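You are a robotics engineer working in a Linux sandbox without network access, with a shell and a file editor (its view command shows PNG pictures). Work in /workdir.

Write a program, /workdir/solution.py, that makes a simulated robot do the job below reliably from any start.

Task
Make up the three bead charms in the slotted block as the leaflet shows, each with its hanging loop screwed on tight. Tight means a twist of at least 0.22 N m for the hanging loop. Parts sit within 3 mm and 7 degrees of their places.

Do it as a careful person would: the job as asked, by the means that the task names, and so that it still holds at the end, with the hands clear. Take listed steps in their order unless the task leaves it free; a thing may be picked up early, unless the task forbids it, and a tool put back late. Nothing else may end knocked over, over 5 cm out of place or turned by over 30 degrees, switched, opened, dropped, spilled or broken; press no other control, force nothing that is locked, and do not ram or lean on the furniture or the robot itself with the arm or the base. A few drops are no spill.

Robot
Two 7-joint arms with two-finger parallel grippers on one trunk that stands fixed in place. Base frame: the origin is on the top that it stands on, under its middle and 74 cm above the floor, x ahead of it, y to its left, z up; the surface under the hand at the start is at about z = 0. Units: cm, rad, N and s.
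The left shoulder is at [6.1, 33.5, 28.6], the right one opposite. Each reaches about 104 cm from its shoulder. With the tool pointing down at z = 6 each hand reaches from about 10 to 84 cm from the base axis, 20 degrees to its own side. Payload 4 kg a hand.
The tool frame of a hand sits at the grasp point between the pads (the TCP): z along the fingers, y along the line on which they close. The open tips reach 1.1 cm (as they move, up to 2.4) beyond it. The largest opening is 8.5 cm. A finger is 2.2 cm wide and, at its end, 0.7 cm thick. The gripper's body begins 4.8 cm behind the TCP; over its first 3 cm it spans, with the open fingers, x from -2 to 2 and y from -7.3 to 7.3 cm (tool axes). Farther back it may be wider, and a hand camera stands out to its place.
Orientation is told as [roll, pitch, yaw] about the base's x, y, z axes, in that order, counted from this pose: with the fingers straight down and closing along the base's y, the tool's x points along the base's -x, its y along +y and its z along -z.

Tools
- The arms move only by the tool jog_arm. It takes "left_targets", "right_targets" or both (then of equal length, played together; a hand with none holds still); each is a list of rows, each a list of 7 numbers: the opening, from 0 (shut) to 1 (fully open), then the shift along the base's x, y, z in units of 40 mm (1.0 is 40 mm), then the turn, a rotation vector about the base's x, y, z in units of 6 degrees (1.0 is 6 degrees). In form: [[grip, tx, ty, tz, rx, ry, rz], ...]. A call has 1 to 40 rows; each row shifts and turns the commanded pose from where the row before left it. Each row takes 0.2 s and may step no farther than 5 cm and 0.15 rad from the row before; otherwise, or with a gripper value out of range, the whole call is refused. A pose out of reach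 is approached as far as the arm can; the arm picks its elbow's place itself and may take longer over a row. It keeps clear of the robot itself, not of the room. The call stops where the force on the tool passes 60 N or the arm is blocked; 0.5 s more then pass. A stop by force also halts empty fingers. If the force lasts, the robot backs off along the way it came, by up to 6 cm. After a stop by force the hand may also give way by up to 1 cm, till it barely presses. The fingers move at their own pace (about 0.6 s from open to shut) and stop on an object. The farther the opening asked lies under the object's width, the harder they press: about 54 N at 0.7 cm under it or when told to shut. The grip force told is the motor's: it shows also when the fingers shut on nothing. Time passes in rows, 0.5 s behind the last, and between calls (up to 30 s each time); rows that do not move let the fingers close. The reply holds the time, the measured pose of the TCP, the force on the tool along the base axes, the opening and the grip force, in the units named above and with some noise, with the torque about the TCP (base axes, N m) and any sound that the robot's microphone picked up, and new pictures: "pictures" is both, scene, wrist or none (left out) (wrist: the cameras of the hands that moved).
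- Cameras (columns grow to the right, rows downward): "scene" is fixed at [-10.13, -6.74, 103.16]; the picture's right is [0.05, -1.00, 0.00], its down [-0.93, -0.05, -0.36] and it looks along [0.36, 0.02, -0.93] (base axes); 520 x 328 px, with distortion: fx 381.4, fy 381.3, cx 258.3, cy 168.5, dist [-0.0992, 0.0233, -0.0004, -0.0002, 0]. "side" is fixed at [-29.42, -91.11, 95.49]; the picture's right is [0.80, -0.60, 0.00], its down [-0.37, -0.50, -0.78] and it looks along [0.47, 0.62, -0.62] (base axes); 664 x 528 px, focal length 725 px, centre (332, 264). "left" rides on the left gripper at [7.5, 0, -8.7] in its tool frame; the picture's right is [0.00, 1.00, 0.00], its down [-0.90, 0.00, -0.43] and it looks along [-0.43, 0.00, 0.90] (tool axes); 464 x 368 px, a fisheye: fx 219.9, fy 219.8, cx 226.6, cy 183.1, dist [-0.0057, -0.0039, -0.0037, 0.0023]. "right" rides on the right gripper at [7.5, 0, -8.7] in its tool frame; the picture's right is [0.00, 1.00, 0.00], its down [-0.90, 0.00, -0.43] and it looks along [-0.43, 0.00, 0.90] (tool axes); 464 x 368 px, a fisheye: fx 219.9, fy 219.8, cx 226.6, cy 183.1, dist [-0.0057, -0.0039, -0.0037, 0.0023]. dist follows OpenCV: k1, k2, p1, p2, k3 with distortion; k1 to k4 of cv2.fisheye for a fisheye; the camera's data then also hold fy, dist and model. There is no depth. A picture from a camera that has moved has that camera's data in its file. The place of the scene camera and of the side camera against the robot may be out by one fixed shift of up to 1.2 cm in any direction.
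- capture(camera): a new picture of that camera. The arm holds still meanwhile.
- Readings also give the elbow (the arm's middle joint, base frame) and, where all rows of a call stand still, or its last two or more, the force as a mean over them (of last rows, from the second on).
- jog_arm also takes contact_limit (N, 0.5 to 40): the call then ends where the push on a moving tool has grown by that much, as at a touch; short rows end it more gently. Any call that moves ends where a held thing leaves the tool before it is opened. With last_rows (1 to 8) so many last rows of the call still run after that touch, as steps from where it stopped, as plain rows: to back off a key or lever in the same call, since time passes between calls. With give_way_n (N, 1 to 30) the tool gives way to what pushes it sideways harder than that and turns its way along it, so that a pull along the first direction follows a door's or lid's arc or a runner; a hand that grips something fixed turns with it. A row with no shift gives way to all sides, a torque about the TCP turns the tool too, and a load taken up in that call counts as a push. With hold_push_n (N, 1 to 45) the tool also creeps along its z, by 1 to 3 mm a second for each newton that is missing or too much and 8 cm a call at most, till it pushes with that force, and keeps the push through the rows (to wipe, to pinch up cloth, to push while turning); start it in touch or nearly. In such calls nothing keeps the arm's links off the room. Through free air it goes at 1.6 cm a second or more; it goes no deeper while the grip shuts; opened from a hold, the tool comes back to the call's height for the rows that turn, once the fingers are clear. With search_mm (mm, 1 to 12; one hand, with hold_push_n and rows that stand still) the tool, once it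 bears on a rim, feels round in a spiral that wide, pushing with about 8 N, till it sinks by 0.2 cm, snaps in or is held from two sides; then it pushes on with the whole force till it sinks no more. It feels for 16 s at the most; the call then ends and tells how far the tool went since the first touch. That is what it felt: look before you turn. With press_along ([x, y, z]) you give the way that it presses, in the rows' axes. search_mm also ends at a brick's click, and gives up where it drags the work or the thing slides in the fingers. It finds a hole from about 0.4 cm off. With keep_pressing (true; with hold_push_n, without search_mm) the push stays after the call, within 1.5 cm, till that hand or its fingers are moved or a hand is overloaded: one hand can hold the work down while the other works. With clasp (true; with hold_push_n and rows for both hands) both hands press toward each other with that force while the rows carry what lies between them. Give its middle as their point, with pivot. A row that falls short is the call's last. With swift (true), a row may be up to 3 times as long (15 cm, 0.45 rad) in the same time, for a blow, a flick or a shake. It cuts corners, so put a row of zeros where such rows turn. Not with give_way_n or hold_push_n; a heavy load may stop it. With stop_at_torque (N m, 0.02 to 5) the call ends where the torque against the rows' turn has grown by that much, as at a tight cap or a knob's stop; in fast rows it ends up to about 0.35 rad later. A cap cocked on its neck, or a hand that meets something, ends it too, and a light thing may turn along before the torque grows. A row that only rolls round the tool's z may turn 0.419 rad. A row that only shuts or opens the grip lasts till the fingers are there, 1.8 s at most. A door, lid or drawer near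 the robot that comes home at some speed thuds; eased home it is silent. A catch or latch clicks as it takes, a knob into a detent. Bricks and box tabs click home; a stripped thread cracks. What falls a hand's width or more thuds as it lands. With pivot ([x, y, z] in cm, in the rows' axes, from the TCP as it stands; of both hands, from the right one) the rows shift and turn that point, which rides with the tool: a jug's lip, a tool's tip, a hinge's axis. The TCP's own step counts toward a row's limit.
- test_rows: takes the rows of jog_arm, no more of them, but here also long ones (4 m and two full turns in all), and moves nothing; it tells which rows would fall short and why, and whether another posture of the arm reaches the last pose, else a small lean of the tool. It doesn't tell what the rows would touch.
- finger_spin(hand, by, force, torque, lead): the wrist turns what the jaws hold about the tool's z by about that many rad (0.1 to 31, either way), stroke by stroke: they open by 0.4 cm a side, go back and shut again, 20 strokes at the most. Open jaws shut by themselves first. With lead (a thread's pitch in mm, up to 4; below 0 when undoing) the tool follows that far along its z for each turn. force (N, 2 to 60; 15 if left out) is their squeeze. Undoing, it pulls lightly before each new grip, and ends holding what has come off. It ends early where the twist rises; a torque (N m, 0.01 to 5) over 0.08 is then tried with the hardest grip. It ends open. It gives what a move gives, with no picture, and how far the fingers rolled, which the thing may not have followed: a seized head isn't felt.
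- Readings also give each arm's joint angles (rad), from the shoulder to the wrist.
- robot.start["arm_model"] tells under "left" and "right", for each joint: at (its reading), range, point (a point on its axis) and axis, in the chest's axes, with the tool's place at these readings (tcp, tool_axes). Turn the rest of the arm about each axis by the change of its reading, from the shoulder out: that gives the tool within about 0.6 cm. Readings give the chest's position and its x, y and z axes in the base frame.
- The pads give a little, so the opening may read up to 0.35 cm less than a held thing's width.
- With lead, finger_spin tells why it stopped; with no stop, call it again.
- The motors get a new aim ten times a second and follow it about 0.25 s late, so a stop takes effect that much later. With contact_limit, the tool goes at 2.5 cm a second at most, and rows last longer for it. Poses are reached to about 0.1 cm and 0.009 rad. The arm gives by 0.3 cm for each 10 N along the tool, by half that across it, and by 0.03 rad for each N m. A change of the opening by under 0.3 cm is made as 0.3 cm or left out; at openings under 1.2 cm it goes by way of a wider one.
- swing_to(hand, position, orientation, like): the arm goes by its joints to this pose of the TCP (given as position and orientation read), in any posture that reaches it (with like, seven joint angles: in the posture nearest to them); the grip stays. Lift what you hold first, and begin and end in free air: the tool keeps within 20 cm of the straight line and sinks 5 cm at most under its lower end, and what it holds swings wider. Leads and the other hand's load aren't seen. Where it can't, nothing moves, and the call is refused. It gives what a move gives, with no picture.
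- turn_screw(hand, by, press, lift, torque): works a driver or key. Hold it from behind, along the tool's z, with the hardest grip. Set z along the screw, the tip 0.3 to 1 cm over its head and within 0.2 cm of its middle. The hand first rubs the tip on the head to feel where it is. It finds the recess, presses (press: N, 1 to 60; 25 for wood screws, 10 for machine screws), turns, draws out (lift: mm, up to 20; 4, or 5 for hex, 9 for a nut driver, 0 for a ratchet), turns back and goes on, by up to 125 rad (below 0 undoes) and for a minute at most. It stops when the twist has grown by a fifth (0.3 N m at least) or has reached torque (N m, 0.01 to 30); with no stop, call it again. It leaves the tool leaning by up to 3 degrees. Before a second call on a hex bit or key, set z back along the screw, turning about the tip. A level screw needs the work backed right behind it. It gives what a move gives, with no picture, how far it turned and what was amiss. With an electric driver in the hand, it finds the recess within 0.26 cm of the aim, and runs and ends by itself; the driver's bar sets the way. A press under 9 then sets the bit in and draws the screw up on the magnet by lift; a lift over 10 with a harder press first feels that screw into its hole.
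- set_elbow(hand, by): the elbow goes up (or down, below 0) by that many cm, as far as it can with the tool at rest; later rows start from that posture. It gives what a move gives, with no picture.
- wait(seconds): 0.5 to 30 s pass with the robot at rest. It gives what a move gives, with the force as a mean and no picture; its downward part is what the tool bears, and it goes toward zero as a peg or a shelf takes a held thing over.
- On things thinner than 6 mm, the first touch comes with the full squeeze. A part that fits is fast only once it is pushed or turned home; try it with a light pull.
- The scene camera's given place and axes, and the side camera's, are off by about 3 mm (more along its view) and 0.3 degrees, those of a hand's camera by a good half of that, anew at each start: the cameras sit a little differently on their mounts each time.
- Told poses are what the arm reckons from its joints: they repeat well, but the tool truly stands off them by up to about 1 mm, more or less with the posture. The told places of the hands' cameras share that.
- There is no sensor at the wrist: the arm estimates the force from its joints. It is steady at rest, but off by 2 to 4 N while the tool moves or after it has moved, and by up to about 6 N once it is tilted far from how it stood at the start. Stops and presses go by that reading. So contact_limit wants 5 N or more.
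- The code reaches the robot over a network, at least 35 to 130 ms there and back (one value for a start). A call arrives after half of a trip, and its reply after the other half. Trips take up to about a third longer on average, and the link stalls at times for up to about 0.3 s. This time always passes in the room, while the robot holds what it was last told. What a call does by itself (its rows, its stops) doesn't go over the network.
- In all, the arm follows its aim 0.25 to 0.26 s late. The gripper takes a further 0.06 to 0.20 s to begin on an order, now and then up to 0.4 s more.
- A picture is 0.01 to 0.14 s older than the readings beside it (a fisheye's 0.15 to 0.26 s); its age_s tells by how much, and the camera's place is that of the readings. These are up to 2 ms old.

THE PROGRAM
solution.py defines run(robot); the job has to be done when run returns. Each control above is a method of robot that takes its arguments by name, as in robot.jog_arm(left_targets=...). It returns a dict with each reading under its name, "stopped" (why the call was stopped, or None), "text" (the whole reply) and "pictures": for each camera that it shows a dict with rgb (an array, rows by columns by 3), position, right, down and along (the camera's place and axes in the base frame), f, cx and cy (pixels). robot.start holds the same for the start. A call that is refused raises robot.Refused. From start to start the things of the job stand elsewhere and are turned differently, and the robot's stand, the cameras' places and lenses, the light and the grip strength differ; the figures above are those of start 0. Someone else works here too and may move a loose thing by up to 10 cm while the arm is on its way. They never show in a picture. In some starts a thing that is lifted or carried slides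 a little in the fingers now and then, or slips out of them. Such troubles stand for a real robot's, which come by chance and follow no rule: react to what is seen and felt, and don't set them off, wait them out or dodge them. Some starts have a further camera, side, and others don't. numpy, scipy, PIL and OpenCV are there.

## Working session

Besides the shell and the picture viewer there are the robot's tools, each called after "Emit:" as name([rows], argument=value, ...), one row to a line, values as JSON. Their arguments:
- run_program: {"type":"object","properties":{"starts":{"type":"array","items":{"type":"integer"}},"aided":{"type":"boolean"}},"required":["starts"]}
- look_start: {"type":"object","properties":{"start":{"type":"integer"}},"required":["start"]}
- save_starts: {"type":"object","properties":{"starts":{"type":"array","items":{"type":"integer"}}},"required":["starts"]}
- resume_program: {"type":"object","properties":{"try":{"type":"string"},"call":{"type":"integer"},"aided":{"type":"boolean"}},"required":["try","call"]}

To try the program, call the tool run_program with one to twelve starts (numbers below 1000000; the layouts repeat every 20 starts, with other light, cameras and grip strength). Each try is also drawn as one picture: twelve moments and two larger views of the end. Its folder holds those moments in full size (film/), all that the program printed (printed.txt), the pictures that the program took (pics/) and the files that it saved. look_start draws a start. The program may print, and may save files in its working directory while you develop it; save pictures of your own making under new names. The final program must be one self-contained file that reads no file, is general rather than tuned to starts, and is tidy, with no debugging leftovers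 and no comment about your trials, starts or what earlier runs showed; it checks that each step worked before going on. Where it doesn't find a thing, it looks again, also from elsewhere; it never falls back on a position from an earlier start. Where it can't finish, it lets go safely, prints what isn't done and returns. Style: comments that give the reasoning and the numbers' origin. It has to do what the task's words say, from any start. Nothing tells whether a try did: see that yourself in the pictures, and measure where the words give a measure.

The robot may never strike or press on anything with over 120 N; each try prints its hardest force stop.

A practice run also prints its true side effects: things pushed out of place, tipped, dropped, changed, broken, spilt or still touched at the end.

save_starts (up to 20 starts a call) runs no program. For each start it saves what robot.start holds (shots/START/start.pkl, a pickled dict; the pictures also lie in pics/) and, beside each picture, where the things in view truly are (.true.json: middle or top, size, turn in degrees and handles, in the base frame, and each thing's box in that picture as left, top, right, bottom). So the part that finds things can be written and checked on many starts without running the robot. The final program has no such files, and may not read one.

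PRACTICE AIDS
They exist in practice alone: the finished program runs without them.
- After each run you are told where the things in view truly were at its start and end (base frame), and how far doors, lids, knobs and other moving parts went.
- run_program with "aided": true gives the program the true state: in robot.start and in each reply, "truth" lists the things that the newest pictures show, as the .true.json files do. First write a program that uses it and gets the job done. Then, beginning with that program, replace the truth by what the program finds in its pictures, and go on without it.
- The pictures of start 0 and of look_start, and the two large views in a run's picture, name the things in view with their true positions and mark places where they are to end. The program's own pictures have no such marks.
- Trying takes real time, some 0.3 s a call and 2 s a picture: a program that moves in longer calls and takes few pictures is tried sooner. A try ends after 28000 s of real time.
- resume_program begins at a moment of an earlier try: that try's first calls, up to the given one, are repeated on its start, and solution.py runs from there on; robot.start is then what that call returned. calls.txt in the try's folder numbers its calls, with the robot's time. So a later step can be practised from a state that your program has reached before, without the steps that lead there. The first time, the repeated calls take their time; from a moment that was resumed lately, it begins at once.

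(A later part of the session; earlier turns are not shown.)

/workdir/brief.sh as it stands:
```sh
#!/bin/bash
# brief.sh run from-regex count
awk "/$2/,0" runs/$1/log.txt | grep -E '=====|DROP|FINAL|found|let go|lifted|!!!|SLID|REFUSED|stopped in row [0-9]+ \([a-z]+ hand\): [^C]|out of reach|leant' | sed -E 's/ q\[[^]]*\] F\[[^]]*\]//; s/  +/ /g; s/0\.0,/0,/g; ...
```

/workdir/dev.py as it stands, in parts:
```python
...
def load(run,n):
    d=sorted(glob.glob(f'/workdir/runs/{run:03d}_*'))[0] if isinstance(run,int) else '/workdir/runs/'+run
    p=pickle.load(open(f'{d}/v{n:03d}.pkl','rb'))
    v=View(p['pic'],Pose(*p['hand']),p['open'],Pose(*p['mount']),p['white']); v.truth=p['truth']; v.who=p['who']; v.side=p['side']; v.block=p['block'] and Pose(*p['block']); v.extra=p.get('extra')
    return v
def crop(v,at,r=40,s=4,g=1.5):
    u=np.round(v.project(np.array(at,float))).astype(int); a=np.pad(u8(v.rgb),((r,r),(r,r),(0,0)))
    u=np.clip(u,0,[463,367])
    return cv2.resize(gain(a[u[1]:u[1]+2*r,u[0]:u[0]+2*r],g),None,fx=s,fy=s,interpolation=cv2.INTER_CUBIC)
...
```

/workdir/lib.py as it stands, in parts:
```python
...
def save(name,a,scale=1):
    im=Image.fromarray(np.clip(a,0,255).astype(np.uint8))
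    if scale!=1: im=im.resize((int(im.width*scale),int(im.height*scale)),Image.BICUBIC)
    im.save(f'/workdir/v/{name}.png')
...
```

View /workdir/v/a.png

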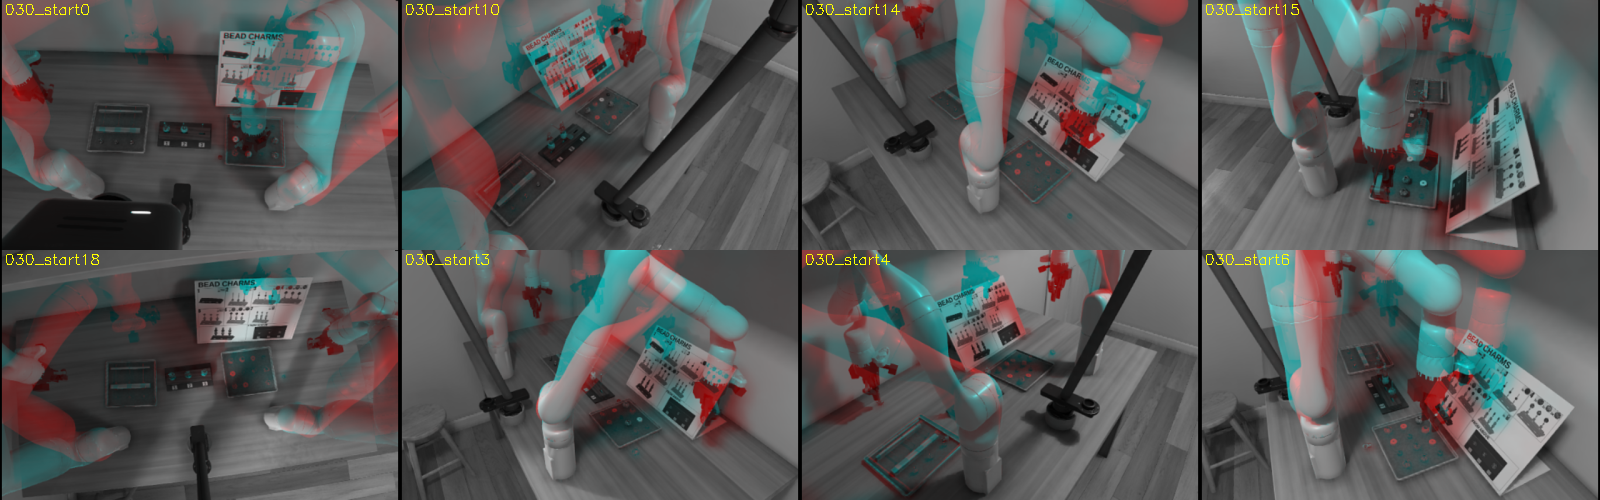

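```bash
cd /workdir; ./brief.sh 030_start0 '===== dark1' 90 170
```

```text
[330s v24] ===== dark1 350r
[352s v26] found dark <[ 26.68 -22.56 1.35] z[0, 0, 1.0] h0> true-est [ 0.02 -0.04 -0.15] tilt 0 yaw 160.0
[379s v26] lifted r [ 26.41 -22.72 7.25] [-150. -6. -0.] o1.6 held <[0.44 0. 1.93] z[-0.1, -0, -0.99] h-150> true-est [-0.02 -0.01 -0.09] tilt 0 yaw 160.0
[382s v26] DROP dark1 [ 26.37 -11.58 20. ] 25
[385s v26] !!! Slipped _stress_add/thread_bead/_stress_travel on purpose
[406s v28] found dark <[ 19.52 -12.49 1.7 ] z[0, 0, 1.0] h0> true-est [-0.02 -0.01 -1. ] tilt 0 yaw 124.0
[433s v28] !!! Setback thread_bead/fetch/lift the jaws did not get it
[452s v30] found dark <[ 19.51 -12.48 1.7 ] z[0, 0, 1.0] h0> true-est [-0.01 -0.02 -1. ] tilt 0 yaw 124.0
[478s v30] !!! Setback _stress_add/thread_bead/fetch it has to be pushed clear first
[498s v32] found dark <[ 19.53 -12.51 1.7 ] z[0, 0, 1.0] h0> true-est [-0.03 0.01 -1. ] tilt 0 yaw 124.0
[526s v32] !!! Setback thread_bead/fetch/lift the jaws did not get it
[545s v34] found dark <[ 19.49 -12.49 1.7 ] z[0, 0, 1.0] h0> true-est [ 0.01 -0.01 -1. ] tilt 0 yaw 124.0
[571s v34] !!! Setback _stress_add/thread_bead/fetch it has to be pushed clear first
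[590s v36] found dark <[ 19.49 -12.54 1.7 ] z[0, 0, 1.0] h0> true-est [ 0.01 0.04 -1. ] tilt 0 yaw 124.0
[619s v36] !!! Setback thread_bead/fetch/lift the jaws did not get it
[646s v39] found dark <[ 21.17 -27.42 1.35] z[0, 0, 1.0] h0> true-est [ 0.03 0.02 -0.15] tilt 0 yaw -150.0
[676s v39] lifted r [ 21.28 -27.25 7.26] [-160. -18. 0.] o1.56 held <[0.54 0. 1.94] z[-0.31, 0, -0.95] h-161> true-est [-0. -0.02 -0.05] tilt 0 yaw -150.0
[698s v41] ===== dark2 739r
[714s v43] found dark <[ 32.18 -32.17 1.35] z[0, 0, 1.0] h0> true-est [ 0.02 -0.03 -0.15] tilt 0 yaw -100.0
[729s v43] lifted r [ 32.19 -32.18 7.04] [-90. 0. 0.] o1.56 held <[-0. 0. 1.79] z[0, 0, -1.0] h-90> true-est [ 0.01 -0.02 -0.05] tilt 0 yaw -100.0
[735s v43] DROP dark2 [ 27.89 -10.29 20. ] 25
[738s v43] !!! Slipped _stress_add/thread_bead/_stress_travel on purpose
[769s v47] found dark <[ 32.32 -13.03 1. ] z[-0.06, 0.98, -0.21] h-267> true-est [ 0.08 0.03 -0.2 ] tilt 90 yaw -180.0
[794s v47] !!! Setback thread_bead/fetch/lift the jaws did not get it
[874s v54] found dark <[ 19.51 -12.5 1.7 ] z[0, 0, 1.0] h0> true-est [-0.01 -0. -1. ] tilt 0 yaw 124.0
[901s v54] !!! Setback thread_bead/fetch/lift the jaws did not get it
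[961s v61] found dark <[ 19.5 -12.49 1.7 ] z[0, 0, 1.0] h0> true-est [ 0. -0.01 -1. ] tilt 0 yaw 124.0
[986s v61] !!! Setback _stress_add/thread_bead/fetch it has to be pushed clear first
[1010s v63] found dark <[ 19.49 -12.51 1.7 ] z[0, 0, 1.0] h0> true-est [ 0.01 0.01 -1. ] tilt 0 yaw 124.0
[1026s v63] !!! Setback thread_bead/fetch/lift the jaws did not get it
[1045s v65] found dark <[ 19.49 -12.46 1.7 ] z[0, 0, 1.0] h0> true-est [ 0.01 -0.04 -1. ] tilt 0 yaw 124.0
[1058s v65] !!! Setback _stress_add/thread_bead/fetch it has to be pushed clear first
[1083s v67] found dark <[ 19.45 -12.5 1.7 ] z[0, 0, 1.0] h0> true-est [ 0.05 -0. -1. ] tilt 0 yaw 124.0
[1111s v67] !!! Setback thread_bead/fetch/lift the jaws did not get it
[1168s v73] found dark <[ 32.49 -13.08 1. ] z[0.53, -0.71, 0.46] h-53> true-est [-0.09 0.08 -0.2 ] tilt 90 yaw -180.0
[1194s v73] !!! Setback _stress_add/thread_bead/fetch it has to be pushed clear first
[1230s v77] found dark <[ 32.37 -12.98 1. ] z[-0.16, 0.95, -0.28] h-260> true-est [ 0.03 -0.02 -0.2 ] tilt 90 yaw -180.0
[1258s v77] lifted r [ 32.4 -13.71 7.2 ] [ 90. -18. -0.] o1.56 held <[-0.08 0. 2.07] z[-0.82, 0.16, 0.55] h-9> true-est [-0.01 0. -0.36] tilt 90 yaw 180.0
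[1258s v77] !!! Setback _stress_add/thread_bead/fetch it has to be put down upright and within reach
[1298s v78] let go r [ 51.66 -62.17 6.29] [150. 51. 0.] o2.54
[1308s v80] found dark <[ 53.1 -63.06 1.7 ] z[0, 0, 1.0] h0> true-est [-0. -0.04 -1. ] tilt 180 yaw -155.0
[1322s v80] lifted r [ 52.89 -63.02 6.33] [130. -0. 0.] o1.56 held <[0.22 0. 1.67] z[-0, 0, -1.0] h-230> true-est [ 0.08 -0.01 -0.06] tilt 180 yaw -154.0
[1352s v82] ===== dark3 1356r
[1380s v84] found dark <[ 19.49 -12.46 1.35] z[0, 0, 1.0] h0> true-est [ 0.01 -0.04 -0.65] tilt 0 yaw 124.0
[1408s v84] !!! Setback thread_bead/fetch/lift the jaws did not get it
[1435s v86] found dark <[ 19.52 -12.49 1.35] z[0, 0, 1.0] h0> true-est [-0.02 -0.01 -0.65] tilt 0 yaw 124.0
[1449s v86] !!! Setback _stress_add/thread_bead/fetch it has to be pushed clear first
[1474s v88] found dark <[ 19.49 -12.48 1.35] z[0, 0, 1.0] h0> true-est [ 0.01 -0.02 -0.65] tilt 0 yaw 124.0
[1499s v88] !!! Setback thread_bead/fetch/lift the jaws did not get it
[1517s v90] found dark <[ 19.5 -12.48 1.35] z[0, 0, 1.0] h0> true-est [ 0. -0.02 -0.65] tilt 0 yaw 124.0
[1544s v90] !!! Setback _stress_add/thread_bead/fetch it has to be pushed clear first
[1568s v92] found dark <[ 19.5 -12.49 1.35] z[0, 0, 1.0] h0> true-est [ 0. -0.01 -0.65] tilt 0 yaw 124.0
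[1584s v92] !!! Setback thread_bead/fetch/lift the jaws did not get it
[1861s v116] found dark <[ 43.18 -46.36 1. ] z[-0.94, -0.17, 0.31] h-170> true-est [-23.68 33.86 -0.3 ] tilt 0 yaw 124.0
[1861s v116] !!! Setback _stress_add/thread_bead/fetch it has to be pushed clear first
[2136s v139] found dark <[ 43.43 -45.48 1. ] z[-0.97, 0.15, -0.2] h-189> true-est [-23.93 32.98 -0.3 ] tilt 0 yaw 124.0
[2136s v139] !!! Setback _stress_add/thread_bead/fetch it lies out of reach
[2800s v188] !!! Trouble thread_bead/fetch/find it was not found
[2800s v188] ===== pink1 2464r
[2823s v190] found pink <[ 21.14 -18.18 2.17] z[0, 0, 1.0] h0> true-est [ 0.06 -0.02 -0.37] tilt 0 yaw 179.0
[2852s v190] lifted r [ 20.92 -18.4 7.34] [-140. -9. -0.] o2.69 held <[0.54 0. 1.45] z[-0.15, -0, -0.99] h-141> true-est [ 0.05 -0. -0.02] tilt 0 yaw 179.0
[2872s v192] ===== yellow2 2550r
[2898s v194] found yellow <[ 32.12 -23.1 2.17] z[0, 0, 1.0] h0> true-est [-0.02 0. -0.37] tilt 0 yaw -131.0
[2925s v194] lifted r [ 32.12 -23.15 7.31] [-130. 0. 0.] o2.69 held <[-0.02 0. 1.58] z[0.01, 0, -1.0] h-130> true-est [-0.01 -0.04 -0.03] tilt 0 yaw -131.0
[2946s v196] ===== spacer1 2634r
[2975s v198] found spacer <[ 21.06 -22.97 0.98] z[0, 0, 1.0] h0> true-est [ 0.04 -0.03 0.03] tilt 0 yaw -61.0
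```

```bash
cd /workdir; awk '/\[385s/,/\[530s/' runs/030_start0/log.txt | cut -c1-260 | head -50; cat dev.py lib.py | head -80
```

```text
[385s v26] !!! Slipped _stress_add/thread_bead/_stress_travel on purpose
[391s v27] look fetch/find/view_down/view_from r [ 20.22 -17.13  15.2 ] [-135.    0.   -0.] q[ 42   2  -6 139   0  39  -3] F[ 0.9 -2.4  0.8] o1.99
[391s v27]    beads [('pink', 21, -18, 2.6), ('yellow', 32, -23, 2.0), ('orange', 32, -18, 1.8), ('spacer', 27, -18, 4.6), ('spacer', 21, -23, 4.5), ('spacer', 24, 1, 3.5), ('spacer', 24, -6, 3.4), ('dark', 19, -13, 1.8)]
[399s v27]    swung r [12.86 -8.77 20.  ] [150.   0.   0.] q[  52    2  -23  127    1   51 -105] F[ 1.7  0.  -0.5] o1.99
[406s v28] look find/examine_bead/view_down/view_from r [12.9  -8.79  6.28] [150.  -0.  -0.] q[  64   23  -13  141   17   17 -122] F[ 2.5  0.3 -0.8] o1.99
[406s v28]    beads [('dark', 19, -13, 1.8)]
[406s v28]    round 0.06
[406s v28]    hole examine_bead [0.07 0.02 0.  ] 0.65
[406s v28] found dark <[ 19.52 -12.49   1.7 ] z[0.0, 0.0, 1.0] h0> true-est [-0.02 -0.01 -1.  ] tilt 0 yaw 124.0
[427s v28]    ! fetch/feel/send r [ 19.34 -12.93   3.74] [-110.   -3.    0.] q[ 57  28   0 141   5  13   8] F[-0.2 -0.6  0.2] o2.5 stopped in row 9 (right hand): CONTACT
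[428s v28]    ! fetch/feel/send r [ 19.43 -12.88   3.74] [-110.   -3.    0.] q[ 56  28  -1 141   4  14   9] F[ 0.7  0.5 -0.2] o2.5 stopped in row 2 (right hand): CONTACT
[432s v28]    shut fetch/lift 0.00
[433s v28] !!! Setback thread_bead/fetch/lift the jaws did not get it
[437s v29] look fetch/find/view_down/view_from r [ 20.17 -17.21  15.13] [-135.    0.   -0.] q[ 49   2   2 139   0  39  -2] F[-0.2  1.5 -2. ] o2.5
[437s v29]    beads [('pink', 21, -18, 2.4), ('yellow', 32, -23, 2.0), ('orange', 32, -18, 1.8), ('spacer', 21, -23, 4.5), ('spacer', 27, -18, 4.4), ('spacer', 24, 1, 3.5), ('spacer', 24, -6, 3.4), ('dark', 20, -13, 1.7)]
[444s v29]    swung r [ 24.85 -17.75  20.01] [-45.   0.   0.] q[ 47  -1   8 129   0  51  96] F[-0.4 -0.7 -0.8] o2.5
[452s v30] look find/examine_bead/view_down/view_from r [ 24.86 -17.79   6.29] [-45.  -0.  -0.] q[ 42  22   4 142  -5  16 101] F[ 0.   0.4 -0.7] o2.5
[452s v30]    beads [('dark', 19, -13, 2.0)]
[452s v30]    round 0.07
[452s v30]    hole examine_bead [0.05 0.03 0.  ] 0.65
[452s v30] found dark <[ 19.51 -12.48   1.7 ] z[0.0, 0.0, 1.0] h0> true-est [-0.01 -0.02 -1.  ] tilt 0 yaw 124.0
[478s v30] SWEPT r [ 19.27 -11.26   3.99] [-180.   -6.   -0.] q[ 50  29  -3 138 -11  17 -42] F[ 0.4 -1.5 -2. ] o0.0
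[478s v30] !!! Setback _stress_add/thread_bead/fetch it has to be pushed clear first
[483s v31] look fetch/find/view_down/view_from r [ 15.78 -15.85  15.13] [-120.   -0.    0.] q[ 51   1  -9 141   1  39  -1] F[ 1.   1.  -0.5] o0.0
[483s v31]    beads [('pink', 21, -18, 2.8), ('orange', 32, -18, 2.2), ('yellow', 33, -23, 2.0), ('spacer', 27, -18, 4.3), ('spacer', 21, -23, 4.2), ('spacer', 24, -6, 3.7), ('dark', 19, -12, 1.9)]
[490s v31]    swung r [12.94 -8.77 19.97] [150.   0.   0.] q[  57    2  -17  127    1   51 -104] F[ 0.4 -2.3 -1.3] o0.0
[498s v32] look find/examine_bead/view_down/view_from r [12.91 -8.77  6.32] [150.  -0.  -0.] q[  66   23  -10  141   13   17 -117] F[-0.3 -0.1  0.3] o0.0
[498s v32]    beads [('dark', 20, -12, 1.9)]
[498s v32]    round 0.08
[498s v32]    hole examine_bead [ 0.03 -0.02  0.  ] 0.65
[498s v32] found dark <[ 19.53 -12.51   1.7 ] z[0.0, 0.0, 1.0] h0> true-est [-0.03  0.01 -1.  ] tilt 0 yaw 124.0
[509s v32]    swung r [ 19.55 -12.9   19.96] [-80.  -3.   0.] q[ 44   2 -15 127   3  53  39] F[-0.2 -0.2 -1.7] o2.5
[520s v32]    ! fetch/feel/send r [ 19.51 -12.88   3.72] [-80.  -3.  -0.] q[ 54  29  -5 141  19  13  22] F[ 1.  -0.3  0.1] o2.5 stopped in row 10 (right hand): CONTACT
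[522s v32]    ! fetch/feel/send r [ 19.53 -12.87   3.73] [-80.  -3.  -0.] q[ 54  29  -5 141  19  13  22] F[ 0.6 -1.3 -0.9] o2.5 stopped in row 2 (right hand): CONTACT
[525s v32]    shut fetch/lift 0.00
[526s v32] !!! Setback thread_bead/fetch/lift the jaws did not get it
[531s v33] look fetch/find/view_down/view_from r [ 15.84 -15.97  15.05] [-120.    0.    0.] q[ 44   1 -16 141   1  38   0] F[ 1.7  0.9 -1.6] o2.5
[531s v33]    beads [('pink', 21, -18, 2.8), ('orange', 32, -18, 2.2), ('yellow', 33, -23, 2.0), ('spacer', 21, -23, 4.3), ('spacer', 27, -18, 4.3), ('spacer', 24, -6, 3.7), ('dark', 20, -12, 1.8)]
[545s v34] look find/examine_bead/view_down/view_from r [ 24.78 -17.59   6.27] [-45.  -0.   0.] q[ 39  22  -1 142   2  15  94] F[ 1.  -1.3  0.1] o2.5
[545s v34]    beads [('dark', 19, -12, 2.2)]
[545s v34]    round 0.06
[545s v34]    hole examine_bead [ 0.1  -0.01  0.  ] 0.65
[545s v34] found dark <[ 19.49 -12.49   1.7 ] z[0.0, 0.0, 1.0] h0> true-est [ 0.01 -0.01 -1.  ] tilt 0 yaw 124.0
[558s v34]    swung r [ 19.25 -14.3   19.99] [-180.   -6.   -0.] q[ 39   1  -9 128  -5  55 -45] F[ 1.4 -0.8 -1.9] o0.0
[571s v34] SWEPT r [ 19.23 -11.3    4.05] [-180.   -6.   -0.] q[ 47  29  -8 138  -4  16 -49] F[ 1.1 -2.2 -1.6] o0.0
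[571s v34] !!! Setback _stress_add/thread_bead/fetch it has to be pushed clear first
[576s v35] look fetch/find/view_down/view_from r [ 15.78 -15.93  15.11] [-120.   -0.    0.] q[ 43   1 -17 141   1  39  -1] F[ 1.6  0.4 -1.5] o0.0
[576s v35]    beads [('pink', 21, -18, 2.7), ('orange', 32, -18, 2.2), ('yellow', 33, -23, 2.0), ('spacer', 21, -23, 4.4), ('spacer', 27, -18, 4.3), ('spacer', 24, -6, 3.8), ('dark', 19, -12, 1.8), ('dark', 25, -3, 1.2)]
[590s v36] look find/examine_bead/view_down/view_from r [ 24.74 -17.76   6.27] [-45.   0.   0.] q[ 38  22  -1 143   2  15  94] F[ 0.5 -0.5 -0.2] o0.0
[590s v36]    beads [('dark', 19, -12, 2.1)]
# offline access to the program's parts
import glob, pickle, sys, types, numpy as np, cv2
import lib
from lib import save, grid, gain, pk
S=types.ModuleType('S'); exec(compile(''.join(open(f).read() for f in sorted(glob.glob('/workdir/src/[0-8]*.py'))),'sol','exec'),S.__dict__)
globals().update({k:v for k,v in S.__dict__.items() if not k.startswith('__')})
NOM=Pose(np.array([7.5,0,-8.73]),np.array([[0,1,0],[-.9026,0,-.4305],[-.4305,0,.9026]]).T)
def old(p,mount=NOM,white=(1,1,1)):
    v=View(p,Pose(p['tcp'],p['R']),p.get('open',8.5),mount,white); v.truth=p.get('truth'); return v
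def u8(a): return np.clip(a,0,255).astype(np.uint8)
def g3(a): return np.repeat(u8(a)[...,None],3,2)
def things(t,name): return [x for x in t or [] if name in x['name']]
def load(run,n):
    d=sorted(glob.glob(f'/workdir/runs/{run:03d}_*'))[0] if isinstance(run,int) else '/workdir/runs/'+run
    p=pickle.load(open(f'{d}/v{n:03d}.pkl','rb'))
    v=View(p['pic'],Pose(*p['hand']),p['open'],Pose(*p['mount']),p['white']); v.truth=p['truth']; v.who=p['who']; v.side=p['side']; v.block=p['block'] and Pose(*p['block']); v.extra=p.get('extra')
    return v
def crop(v,at,r=40,s=4,g=1.5):
    u=np.round(v.project(np.array(at,float))).astype(int); a=np.pad(u8(v.rgb),((r,r),(r,r),(0,0)))
    u=np.clip(u,0,[463,367])
    return cv2.resize(gain(a[u[1]:u[1]+2*r,u[0]:u[0]+2*r],g),None,fx=s,fy=s,interpolation=cv2.INTER_CUBIC)
np.set_printoptions(suppress=True,precision=2,linewidth=200)
def views(run): return [load(run,int(f[-7:-4])) for f in sorted(glob.glob(f'/workdir/runs/{run}/v*.pkl'))]
def overlay(v,shape,pose,c=None,col=(0,255,0),r=40,s=4,mask=True,im=None):
    c=pose.at if c is None else c; u0=np.clip(np.round(v.project(c)).astype(int),0,[463,367])
    if im is None:
        im=crop(v,c,r,s)
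        if mask:
            m=np.pad(v.clear,r)[u0[1]:u0[1]+2*r,u0[0]:u0[0]+2*r]; m=cv2.resize(m,None,fx=s,fy=s,interpolation=cv2.INTER_NEAREST)
            im[m<.5,2]=np.minimum(255,im[m<.5,2].astype(int)+50)
    for piece in shape:
        u=v.project(points_of(pose,piece))-(u0-r)
        cv2.polylines(im,[np.round((cv2.convexHull(u.astype(np.float32))+.5)*s-.5).astype(np.int32)],True,col,1)
    return im
def held(v): return chain(v.hand,Pose(*v.extra['held']))
import numpy as np, cv2, pickle, json
from PIL import Image
def axes(p):
    R=np.array([p['right'],p['down'],p['along']],float)
    u,_,vt=np.linalg.svd(R); return u@vt
def project(p,X):
    X=np.asarray(X,float); c=(X-np.asarray(p['position']))@axes(p).T
    f=p['f']; fy=p.get('fy',f); m=p.get('model'); d=p.get('dist')
    if m=='fisheye':
        r=np.hypot(c[...,0],c[...,1]); th=np.arctan2(r,c[...,2]); t2=th*th
        td=th*(1+t2*(d[0]+t2*(d[1]+t2*(d[2]+t2*d[3])))); s=td/np.maximum(r,1e-9)
        x,y=c[...,0]*s,c[...,1]*s
    else:
        x,y=c[...,0]/c[...,2],c[...,1]/c[...,2]
        if d is not None:
            r2=x*x+y*y; k=1+r2*(d[0]+r2*(d[1]+r2*d[4]))
            x,y=x*k+2*d[2]*x*y+d[3]*(r2+2*x*x), y*k+d[2]*(r2+2*y*y)+2*d[3]*x*y
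    return np.stack([x*f+p['cx'],y*fy+p['cy']],-1)
def ray(p,uv):
    uv=np.asarray(uv,float); f=p['f']; fy=p.get('fy',f); m=p.get('model'); d=p.get('dist')
    x=(uv[...,0]-p['cx'])/f; y=(uv[...,1]-p['cy'])/fy
    if m=='fisheye':
        td=np.hypot(x,y); th=td.copy()
        for _ in range(8):
            t2=th*th; th=td/(1+t2*(d[0]+t2*(d[1]+t2*(d[2]+t2*d[3]))))
        s=np.sin(th)/np.maximum(td,1e-9); v=np.stack([x*s,y*s,np.cos(th)],-1)
    else:
        x0,y0=x.copy(),y.copy()
        if d is not None:
            for _ in range(10):
                r2=x*x+y*y; k=1+r2*(d[0]+r2*(d[1]+r2*d[4]))
                x,y=(x0-2*d[2]*x*y-d[3]*(r2+2*x*x))/k,(y0-d[2]*(r2+2*y*y)-2*d[3]*x*y)/k
        v=np.stack([x,y,np.ones_like(x)],-1); v/=np.linalg.norm(v,axis=-1,keepdims=True)
    return v@axes(p)
def on_plane(p,uv,z):
    v=ray(p,uv); o=np.asarray(p['position']); return o+v*((z-o[2])/v[...,2])[...,None]
def tri(obs):
    A=np.zeros((3,3)); b=np.zeros(3)
    for p,uv in obs:
        v=ray(p,uv); M=np.eye(3)-np.outer(v,v); A+=M; b+=M@np.asarray(p['position'])
    return np.linalg.solve(A,b)
def ortho(p,x0,x1,y0,y1,z,ppc=20):
    xs=np.arange(x1,x0,-1/ppc); ys=np.arange(y1,y0,-1/ppc)
    X=np.stack([*np.meshgrid(xs,ys,indexing='ij'),np.full((len(xs),len(ys)),z)],-1)
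    uv=project(p,X).astype(np.float32)
```

```bash
cd /workdir; cat > t.py <<'E'
from dev import *
ims=[]
for run,n,at in (('030_start0',28,(19.5,-12.5,0.7)),('030_start0',30,(19.5,-12.5,0.7)),('030_start0',47,(32.4,-13,0.8))):
    v=load(run,n); ims.append(crop(v,at,r=80,s=3))
save('a',np.hstack(ims))
v=load('030_start0',27)
for t in v.truth: print(t['name'],t['centre'],t.get('size'),t.get('yaw'))
E
python3 t.py
```

```text
charm bar [27.7, 7.5, 6.3] [2.2, 1.0, 11.0] -92.0
dark wooden bead [19.5, -12.5, 0.7] [1.6, 1.6, 1.4] 124.0
confetti bead [21.2, -17.8, 1.8] [2.7, 2.7, 2.5] -180.0
spacer disc [32.2, -27.4, 1.0] [2.2, 2.2, 0.9] -160.0
confetti bead [21.2, -32.2, 1.8] [2.7, 2.7, 2.5] -140.0
charm bar [27.7, 1.0, 6.3] [2.2, 1.0, 11.0] -90.0
dark wooden bead [21.2, -27.4, 1.2] [1.6, 1.6, 1.4] -150.0
confetti bead [32.2, -22.6, 1.8] [2.7, 2.7, 2.5] -130.0
spacer disc [26.7, -17.8, 1.0] [2.2, 2.2, 0.9] -110.0
confetti bead [26.7, -32.2, 1.8] [2.7, 2.7, 2.5] -90.0
charm bar [27.7, -5.5, 6.3] [2.2, 1.0, 11.0] -90.0
dark wooden bead [32.2, -32.2, 1.2] [1.6, 1.6, 1.4] -100.0
confetti bead [26.7, -27.4, 1.8] [2.7, 2.7, 2.5] -80.0
spacer disc [21.2, -22.6, 1.0] [2.2, 2.2, 0.9] -60.0
confetti bead [32.2, -17.8, 1.8] [2.7, 2.7, 2.5] -40.0
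hanging loop [23.3, 32.1, 1.9] [1.7, 1.4, 2.7] -64.0
```

View /workdir/v/a.png

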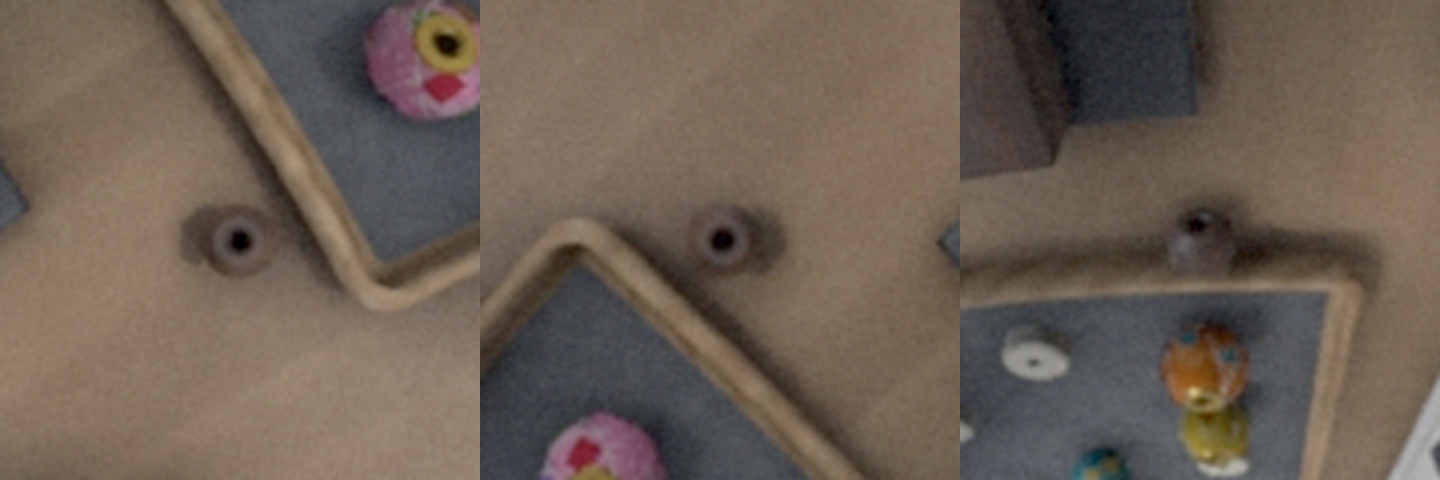

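```bash
cd /workdir; ./brief.sh 030_start3 '===== dark1' 100 150 | grep -v '^.*lifted' | sed -E 's/_stress_add\///; s/thread_bead\///' | cut -c1-135
```

```text
[440s v28] ===== dark1 471r
[460s v30] found dark <[ 36.71 -22.59 1.35] z[0, 0, 1.0] h0> true-est [-0.01 -0.01 -0.15] tilt 0 yaw 160.0
[480s v30] DROP dark1 [ 36.36 -11.31 20. ] 25
[482s v30] !!! Slipped _stress_travel on purpose
[496s v32] found dark <[ 42. -13. 1.7] z[0, 0, 1.0] h0> 
[511s v32] !!! Setback fetch/lift the jaws did not get it
[523s v34] found dark <[ 42.02 -13.01 1.7 ] z[0, 0, 1.0] h0> 
[544s v34] !!! Setback fetch it has to be pushed clear first
[562s v36] found dark <[ 42.01 -13. 1.7 ] z[0, 0, 1.0] h0> 
[589s v36] !!! Setback fetch/lift the jaws did not get it
[608s v38] found dark <[ 42.02 -13. 1.7 ] z[0, 0, 1.0] h0> 
[632s v38] !!! Setback fetch it has to be pushed clear first
[650s v40] found dark <[ 42. -13.01 1.7 ] z[0, 0, 1.0] h0> 
[675s v40] !!! Setback fetch/lift the jaws did not get it
[703s v43] found dark <[ 31.2 -27.41 1.35] z[0, 0, 1.0] h0> 
[736s v44] !!! Setback check_hold it has slid in the fingers
[763s v45] let go r [24.64 -4.94 6.45] [-120. 0. 0.] o2.61
[772s v47] found dark <[24.58 -5.05 1.7 ] z[0, 0, 1.0] h0> 
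[808s v49] ===== dark2 867r
[822s v51] found dark <[ 42.2 -32.17 1.35] z[0, 0, 1.0] h0> 
[861s v53] ===== dark3 930r
[910s v60] found dark <[ 42.01 -13.01 1.7 ] z[0, 0, 1.0] h0> 
[926s v60] !!! Setback fetch/lift the jaws did not get it
[942s v62] found dark <[ 41.87 -13.07 1. ] z[0.16, 0.09, 0.98] h29> 
[966s v62] !!! Setback fetch it has to be pushed clear first
[984s v64] found dark <[ 42.01 -12.99 1.7 ] z[0, 0, 1.0] h0> 
[1010s v64] !!! Setback fetch/lift the jaws did not get it
[1029s v66] found dark <[ 42.03 -13.01 1.7 ] z[0, 0, 1.0] h0> 
[1052s v66] !!! Setback fetch it has to be pushed clear first
[1070s v68] found dark <[ 41.97 -12.98 1.7 ] z[0, 0, 1.0] h0> 
[1095s v68] !!! Setback fetch/lift the jaws did not get it
[1572s v117] !!! Trouble fetch/find it was not found
[1572s v117] ===== pink1 1525r
[1595s v119] found pink <[ 31.14 -17.81 2.17] z[0, 0, 1.0] h0> 
[1616s v119] DROP pink1 [34.45 -1.47 20. ] 25
[1619s v119] !!! Slipped _stress_travel on purpose
[1692s v127] found pink <[27.17 -4.85 1.55] z[-0.25, -0.91, 0.34] h-105> 
[1711s v127] !!! Setback fetch it has to be put down upright and within reach
[1748s v128] let go r [ 52. -58.35 6.37] [150. 51. 0.] o3.69
[1758s v130] found pink <[ 52.92 -58.92 2.17] z[0, 0, 1.0] h0> 
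[1804s v132] ===== yellow2 1734r
[1818s v134] found yellow <[ 42.27 -22.58 2.17] z[0, 0, 1.0] h0> 
[1848s v134] DROP yellow2 [ 42.29 -22.53 20. ] 25
[1851s v134] !!! Slipped _stress_travel on purpose
[1944s v142] found yellow <[ 39.31 -26.36 1.55] z[-0.79, 0.3, -0.53] h-201> 
[1967s v142] !!! Setback fetch it has to be pushed clear first
[2046s v151] found yellow <[ 38.56 -22.61 1.55] z[-0.69, -0.07, 0.72] h-174> 
[2071s v151] !!! Setback fetch it has to be put down upright and within reach
[2101s v152] let go r [ 53.46 -59.43 6.67] [135. -27. 0.] o3.6
[2116s v154] found yellow <[ 53.3 -59.07 1.55] z[-0.47, 0.06, 0.88] h-187> 
[2132s v154] !!! Setback fetch it has to be put down upright and within reach
[2162s v155] let go r [ 53.37 -59.54 6.78] [120. -27. 0.] o3.72
[2176s v157] found yellow <[ 52.82 -59.12 1.55] z[-0.47, -0.02, 0.88] h-178> 
[2193s v157] !!! Setback fetch it has to be put down upright and within reach
[2223s v158] let go r [ 53.49 -59.37 6.78] [135. -27. 0.] o3.75
[2290s v165] found yellow <[ 52.58 -58.82 1.55] z[-0.85, 0.12, 0.52] h-188> 
[2308s v165] !!! Setback fetch it has to be put down upright and within reach
[2325s v166] SWING REFUSED [ 52.2 -58.5 20. ] [ 0. 39. 150.] it found no way there; nothing moved
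[2328s v166] SWING REFUSED [ 52.2 -58.5 20. ] [ 0. 39. 150.] it found no way there; nothing moved
[2345s v166] let go r [ 52.07 -58.39 6.61] [150. 39. 0.] o3.6
[2355s v168] found yellow <[ 53.08 -58.95 2.17] z[0, 0, 1.0] h0> 
[2395s v170] ===== spacer1 2247r
[2415s v172] found spacer <[ 31.21 -22.57 0.98] z[0, 0, 1.0] h0> 
[2459s v174] ===== spacer2 2306r
[2473s v176] found spacer <[ 36.69 -17.8 0.98] z[0, 0, 1.0] h0> 
[2519s v178] ===== blue1 2365r
[2561s v183] found blue <[ 30.89 -40.3 2.17] z[0, 0, 1.0] h0> 
[2608s v185] ===== purple2 2445r
[2624s v187] found purple <[ 36.7 -32.2 2.17] z[0, 0, 1.0] h0> 
[2652s v187] DROP purple2 [ 36.73 -32.26 20. ] 25
[2655s v187] !!! Slipped _stress_travel on purpose
[2673s v190] found purple <[ 36.26 -31.99 1.55] z[0.24, -0.53, 0.81] h-66> 
[2698s v190] !!! Setback fetch it has to be put down upright and within reach
[2727s v191] let go r [ 52.65 -58.81 6.94] [150. 15. 0.] o3.69
[2778s v197] found purple <[ 53.35 -58.79 1.55] z[0.54, 0.84, 0.05] h57> 
[2807s v197] !!! Setback fetch it has to be put down upright and within reach
[2840s v198] let go r [ 51.93 -58.27 6.28] [150. 51. 0.] o3.69
[2854s v201] found purple <[ 53.22 -58.67 1.55] z[0.86, 0.31, 0.4] h20> 
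[2881s v201] !!! Setback fetch it has to be pushed clear first
[2955s v208] found purple <[ 53.4 -59.92 1.55] z[0.79, -0.29, 0.54] h-20> 
```

```bash
cd /workdir; ./brief.sh 030_start15 '===== dark3' 60 150 | grep -v '^.*lifted' | sed -E 's/_stress_add\///; s/thread_bead\///' | cut -c1-135
```

```text
[771s v46] ===== dark3 796r
[876s v57] found dark <[ 36.51 -16.03 1. ] z[-0.25, -0.38, 0.89] h-123> true-est [-3.71 16.93 3.5 ] tilt 180 yaw -163.0
[898s v57] !!! Setback fetch it has to be pushed clear first
[1066s v73] found dark <[ 24.04 -43.08 1.35] z[0, 0, 1.0] h0> true-est [-0.04 0.08 -0.65] tilt 0 yaw 129.0
[1097s v73] DROP dark3 [ 23.79 -42.97 20. ] 25
[1100s v73] !!! Slipped _stress_travel on purpose
[1165s v79] found dark <[ 42.76 -33.78 1. ] z[-0.81, 0.22, 0.55] h-195> true-est [-0.06 0.18 -0.1 ] tilt 135 yaw 60.0
[1165s v79] !!! Setback fetch it lies out of reach
[1900s v147] !!! Trouble fetch/find it was not found
[1900s v147] ===== pink1 1690r
[1925s v149] found pink <[ 26.24 -17.82 2.17] z[0, 0, 1.0] h0> true-est [-0.04 0.02 -0.37] tilt 0 yaw -180.0
[1973s v151] ===== yellow2 1763r
[1988s v153] found yellow <[ 37.23 -22.63 2.17] z[0, 0, 1.0] h0> true-est [-0.03 0.03 -0.37] tilt 0 yaw -130.0
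[2028s v153] DROP yellow2 [32.96 -7.4 20. ] 25
[2031s v153] !!! Slipped _stress_travel on purpose
[2105s v160] found yellow <[33.5 -7.97 1.55] z[-0.5, -0.32, 0.81] h-147> true-est [-0.2 0.27 2.35] tilt 42 yaw 163.0
[2105s v160] !!! Setback fetch it lies out of reach
[2644s v206] !!! Trouble fetch/find it was not found
[2644s v206] ===== spacer1 2257r
[2670s v208] found spacer <[ 26.23 -22.58 0.98] z[0, 0, 1.0] h0> true-est [-0.03 -0.02 0.03] tilt 0 yaw -60.0
[2716s v210] ===== blue1 2326r
[2740s v212] found blue <[ 27.06 -32.14 2.17] z[0, 0, 1.0] h0> true-est [-0.06 -0.06 -0.37] tilt 0 yaw -4.0
[2792s v214] ===== loop1 2406r
[2827s v217] found loop <[28.24 28.57 1.31] z[0, 0, 1.0] h-206> true-est [-0.34 5.73 -0.11] tilt 0 yaw -62.0
[2850s v217] DROP loop1 [31.27 14.05 20. ] 25
[2852s v217] !!! Slipped add_loop/_stress_travel on purpose
[2888s v220] found loop <[28.26 23.49 1.23] z[0, 0, 1.0] h18> true-est [-0.36 10.81 -0.03] tilt 0 yaw -62.0
```

```bash
cd /workdir; grep -H -B3 'it slipped out' runs/0[12]*_start*/log.txt runs/030*/log.txt | grep -E 'slipped out|SLID|lifted|  ! ' | sed -E 's/runs\///; s/\/log.txt//; s/ q\[[^]]*\] F\[[^]]*\]//; s/  +/ /g' | cut -c1-190 | tail -60
```

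```text
025_start3-[3249s v396] ! travel/cross/swing l [21.05 7.59 19.96] [120. -0. 0.] o1.05 the left upper arm leant on something, up to 7 N
025_start3:[3259s v397] !!! Slipped travel/cross/swing it slipped out of the fingers
025_start3-[5923s v619] lifted l [24.19 -3.87 6.59] [90. -0. -1.] o1.53 held <[-0.51 0. 1.79] z[0.99, -0.07, -0.16] h-229> true-est [13.05 4.54 0.29] tilt 79 yaw 125.0
025_start3:[5924s v619] !!! Slipped cross/go/send it slipped out of the fingers
025_start6-[3244s v381] ! fetch/feel/send r [19.63 -6.45 3.66] [-90. 0. -0.] o3.2 stopped in row 11 (right hand): CONTACT
025_start6-[3245s v381] ! fetch/feel/send r [19.64 -6.45 3.51] [-90. 0. -0.] o3.2 stopped in row 3 (right hand): CONTACT
025_start6:[3249s v381] !!! Slipped lift/rise/send it slipped out of the fingers
027_start11-[1208s v81] ! fetch/feel/send l [23.05 21.44 3.03] [171. -9. -0.] o2.27 stopped in row 13 (left hand): CONTACT
027_start11-[1210s v81] ! fetch/feel/send l [23.03 21.43 3.03] [171. -9. -0.] o2.27 stopped in row 2 (left hand): CONTACT
027_start11:[1214s v81] !!! Slipped lift/rise/send it slipped out of the fingers
027_start5-[1727s v96] ! fetch/feel/send l [22.39 22.73 3.08] [157. -12. -0.] o2.27 stopped in row 13 (left hand): CONTACT
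027_start5-[1728s v96] ! fetch/feel/send l [22.36 22.75 3.08] [157. -12. 0.] o2.27 stopped in row 2 (left hand): CONTACT
027_start5:[1733s v96] !!! Slipped lift/rise/send it slipped out of the fingers
028_start14:[372s v33] !!! Slipped travel/cross/swing it slipped out of the fingers
028_start4:[442s v36] !!! Slipped travel/cross/swing it slipped out of the fingers
030_start18-[1957s v111] ! fetch/feel/send l [22.9 32.12 3.13] [108. -27. 0.] o2.28 stopped in row 13 (left hand): CONTACT
030_start18-[1958s v111] ! fetch/feel/send l [22.9 32.13 3.13] [108. -27. 0.] o2.28 stopped in row 2 (left hand): CONTACT
030_start18:[1963s v111] !!! Slipped lift/rise/send it slipped out of the fingers
030_start18-[2038s v114] lifted l [23.91 35.01 7.38] [-110. -27. -0.] o1.52 held <[0.49 0. 2.13] z[0.96, -0.19, -0.22] h-249> true-est [-0.13 -0.8 -2.89] tilt 90 yaw -13.0
030_start18:[2039s v114] !!! Slipped cross/go/send it slipped out of the fingers
```

```bash
cd /workdir; for r in 030_start4 030_start18; do ./brief.sh $r '===== loop' 70 190 | grep -v '^.*lifted' | sed -E 's/_stress_add\///; s/add_loop\///; s/true-est.*//' | cut -c1-110; done
```

```text
[1510s v95] ===== loop1 1528r
[1565s v98] found loop <[21.42 37.73 1.25] z[0, 0, 1.0] h-214> 
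[1603s v100] ===== loop2 1637r
[1642s v103] found loop <[21.75 31.88 1.21] z[0, 0, 1.0] h-1> 
[1664s v103] DROP loop2 [24.22 23.51 20. ] 25
[1666s v103] !!! Slipped _stress_travel on purpose
[1715s v106] found loop <[24.69 31.41 1.35] z[0.25, 0.97, -0.07] h74> 
[1737s v106] !!! Setback fetch it has to be pushed clear first
[1787s v109] found loop <[24.8 31.37 1.3 ] z[0.1, 0.99, -0.02] h83> 
[1810s v109] !!! Setback fetch/lift the jaws did not get it
[1860s v112] found loop <[24.8 31.37 1.2 ] z[0.08, 1.0, -0.02] h85> 
[1877s v112] !!! Setback fetch it has to be pushed clear first
[1928s v115] found loop <[24.78 31.32 1.26] z[0.08, 0.99, -0.07] h82> 
[1951s v115] !!! Setback fetch/lift the jaws did not get it
[1995s v118] found loop <[24.77 31.3 1.28] z[0.09, 0.99, -0.08] h82> 
[2010s v118] !!! Setback fetch it has to be pushed clear first
[2060s v121] found loop <[24.78 31.31 1.29] z[0.08, 0.99, -0.06] h83> 
[2082s v121] !!! Setback fetch/lift the jaws did not get it
[2133s v125] found loop <[21.07 43.56 1.28] z[0, 0, 1.0] h-247> 
[2165s v125] SLID hanging loop [ 0.32 0.01 -0.12] tilt 6 yaw 90.00 at [27.7, 10.8, 17.3] l [27.66 10.62 20.01]
[2263s v145] ===== loop3 2359r
[2313s v148] found loop <[24.76 31.24 1.2 ] z[0.1, 1.0, -0.02] h84> 
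[2330s v148] !!! Setback fetch it has to be pushed clear first
[2380s v151] found loop <[24.67 30.3 1.23] z[0.11, 0.99, -0.09] h79> 
[2403s v151] !!! Setback fetch/lift the jaws did not get it
[2454s v154] found loop <[24.62 29.51 1.2 ] z[0.12, 0.99, -0.1] h78> 
[2476s v154] !!! Setback fetch it has to be pushed clear first
[2525s v157] found loop <[23.99 30.18 1.22] z[0.14, 0.99, -0.1] h77> 
[2549s v157] !!! Setback fetch/lift the jaws did not get it
[2600s v160] found loop <[22.97 29.98 1.23] z[0.79, 0.61, -0.1] h-202> 
[2616s v160] !!! Setback fetch it has to be pushed clear first
[2670s v163] found loop <[22.43 30.25 1.19] z[0.55, 0.83, -0.11] h50> 
[2687s v163] !!! Setback fetch/lift the jaws did not get it
[2764s v170] found loop <[19.13 3.57 0.6 ] z[0.16, 0.98, 0.09] h-119> 
[2793s v170] !!! Setback fetch it has to be put down upright and within reach
[2833s v171] let go l [51.81 32.67 6.51] [-165. 45. 0.] o2.57
[2855s v174] found loop <[53.78 33.04 0.78] z[0.98, 0.16, -0.11] h-50> 
[2884s v174] !!! Setback fetch it has to be pushed clear first
[2907s v177] found loop <[53.77 33.03 0.71] z[0.98, 0.16, -0.11] h-44> 
[2925s v177] !!! Setback fetch it has to be put down upright and within reach
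[2962s v178] let go l [51.65 32.63 6.44] [-165. 45. 0.] o2.35
[2985s v181] found loop <[53.99 32.83 0.84] z[0.9, 0.41, -0.16] h-142> 
 self.sweep_clear(found, part)
[1426s v84] ===== loop1 1463r
[1470s v87] found loop <[22.2 26.74 1.25] z[0, 0, 1.0] h-44> 
[1490s v87] DROP loop1 [22.28 26.59 9. ] 0
[1492s v87] !!! Slipped _stress_travel on purpose
[1543s v90] found loop <[22.19 26.78 1.28] z[0, 0, 1.0] h-49> 
[1579s v92] ===== loop2 1617r
[1612s v95] found loop <[21.95 23.92 1.25] z[0, 0, 1.0] h-18> 
[1634s v95] DROP loop2 [25.97 7.89 20. ] 25
[1637s v95] !!! Slipped _stress_travel on purpose
[1672s v98] found loop <[22.45 13.45 0.83] z[0.04, 0.97, -0.22] h71> 
[1698s v98] !!! Setback fetch it has to be put down upright and within reach
[1739s v99] let go l [51.8 23.7 6.31] [150. 54. 0.] o2.4
[1763s v102] found loop <[53.39 22.13 0.85] z[0.91, -0.42, -0.07] h-108> 
[1780s v102] !!! Setback fetch it has to be put down upright and within reach
[1819s v103] let go l [51.75 23.74 6.26] [150. 54. -0.] o2.4
[1820s v103] ! cross/go/send l [51.89 23.81 8.1 ] [150. 54. 0.] o2.4 left hand out of reach, approached as far
[1820s v103] !!! Setback travel/cross/go the left arm did not get to [51.8 23.7 20. ]
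[1843s v106] found loop <[52.78 23.1 0.74] z[0, 0, 1.0] h66> 
[1901s v108] ===== loop3 1955r
[1938s v111] found loop <[22.72 32.58 1.24] z[0, 0, 1.0] h-252> 
[1963s v111] !!! Slipped lift/rise/send it slipped out of the fingers
[2014s v114] found loop <[23.68 34.54 1.38] z[0.15, 0.96, -0.24] h1> 
[2038s v114] !!! Setback fetch it has to be put down upright and within reach
[2039s v114] !!! Slipped cross/go/send it slipped out of the fingers
[2039s v114] ! cross/go/send l [23.95 35. 7.97] [-110. -27. -0.] o0.0 stopped in row 1 (left hand): the held t
[2091s v117] found loop <[24.53 33.2 1.37] z[0.07, 0.99, -0.14] h-81> 
[2107s v117] !!! Setback fetch it has to be pushed clear first
[2158s v120] found loop <[24.25 30.75 1.34] z[0.07, 0.99, -0.13] h-77> 
[2183s v120] !!! Setback fetch/lift the jaws did not get it
[2226s v123] found loop <[24.23 30. 1.41] z[0.03, 0.99, -0.17] h-73> 
[2248s v123] !!! Setback fetch it has to be pushed clear first
[2296s v126] found loop <[23.95 27.83 1.29] z[0.17, 0.98, -0.14] h-264> 
[2320s v126] !!! Setback fetch/lift the jaws did not get it
[2369s v129] found loop <[23.9 27.39 1.38] z[0.16, 0.98, -0.11] h-267> 
[2384s v129] !!! Setback fetch it has to be pushed clear first
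[2424s v132] found loop <[23.18 26.07 1.28] z[0.15, 0.98, -0.09] h-86> 
[2442s v132] !!! Setback fetch it has to be put down upright and within reach
[2454s v133] SWING REFUSED [51.1 23. 20. ] [ 0. 45. 180.] it found no way there; nothing moved
[2456s v133] SWING REFUSED [51.1 23. 20. ] [ 0. 45. 180.] it found no way there; nothing moved
[2474s v133] let go l [51.1 23.1 6.48] [-180. 45. 0.] o2.4
[2490s v136] found loop <[52.48 23.05 0.73] z[0, 0, 1.0] h-235> 
[2509s v136] DROP loop3 [52.44 23.01 9. ] 20
[2512s v136] !!! Slipped _stress_travel on purpose
[2526s v139] found loop <[53.44 25.75 0.86] z[0.32, 0.93, -0.17] h66> 
[2562s v139] !!! Setback fetch it has to be put down upright and within reach
[2600s v140] let go l [51.49 23.81 6.34] [150. 51. -0.] o2.36
[2625s v143] found loop <[52.96 23.17 0.75] z[0, 0, 1.0] h0> 
```

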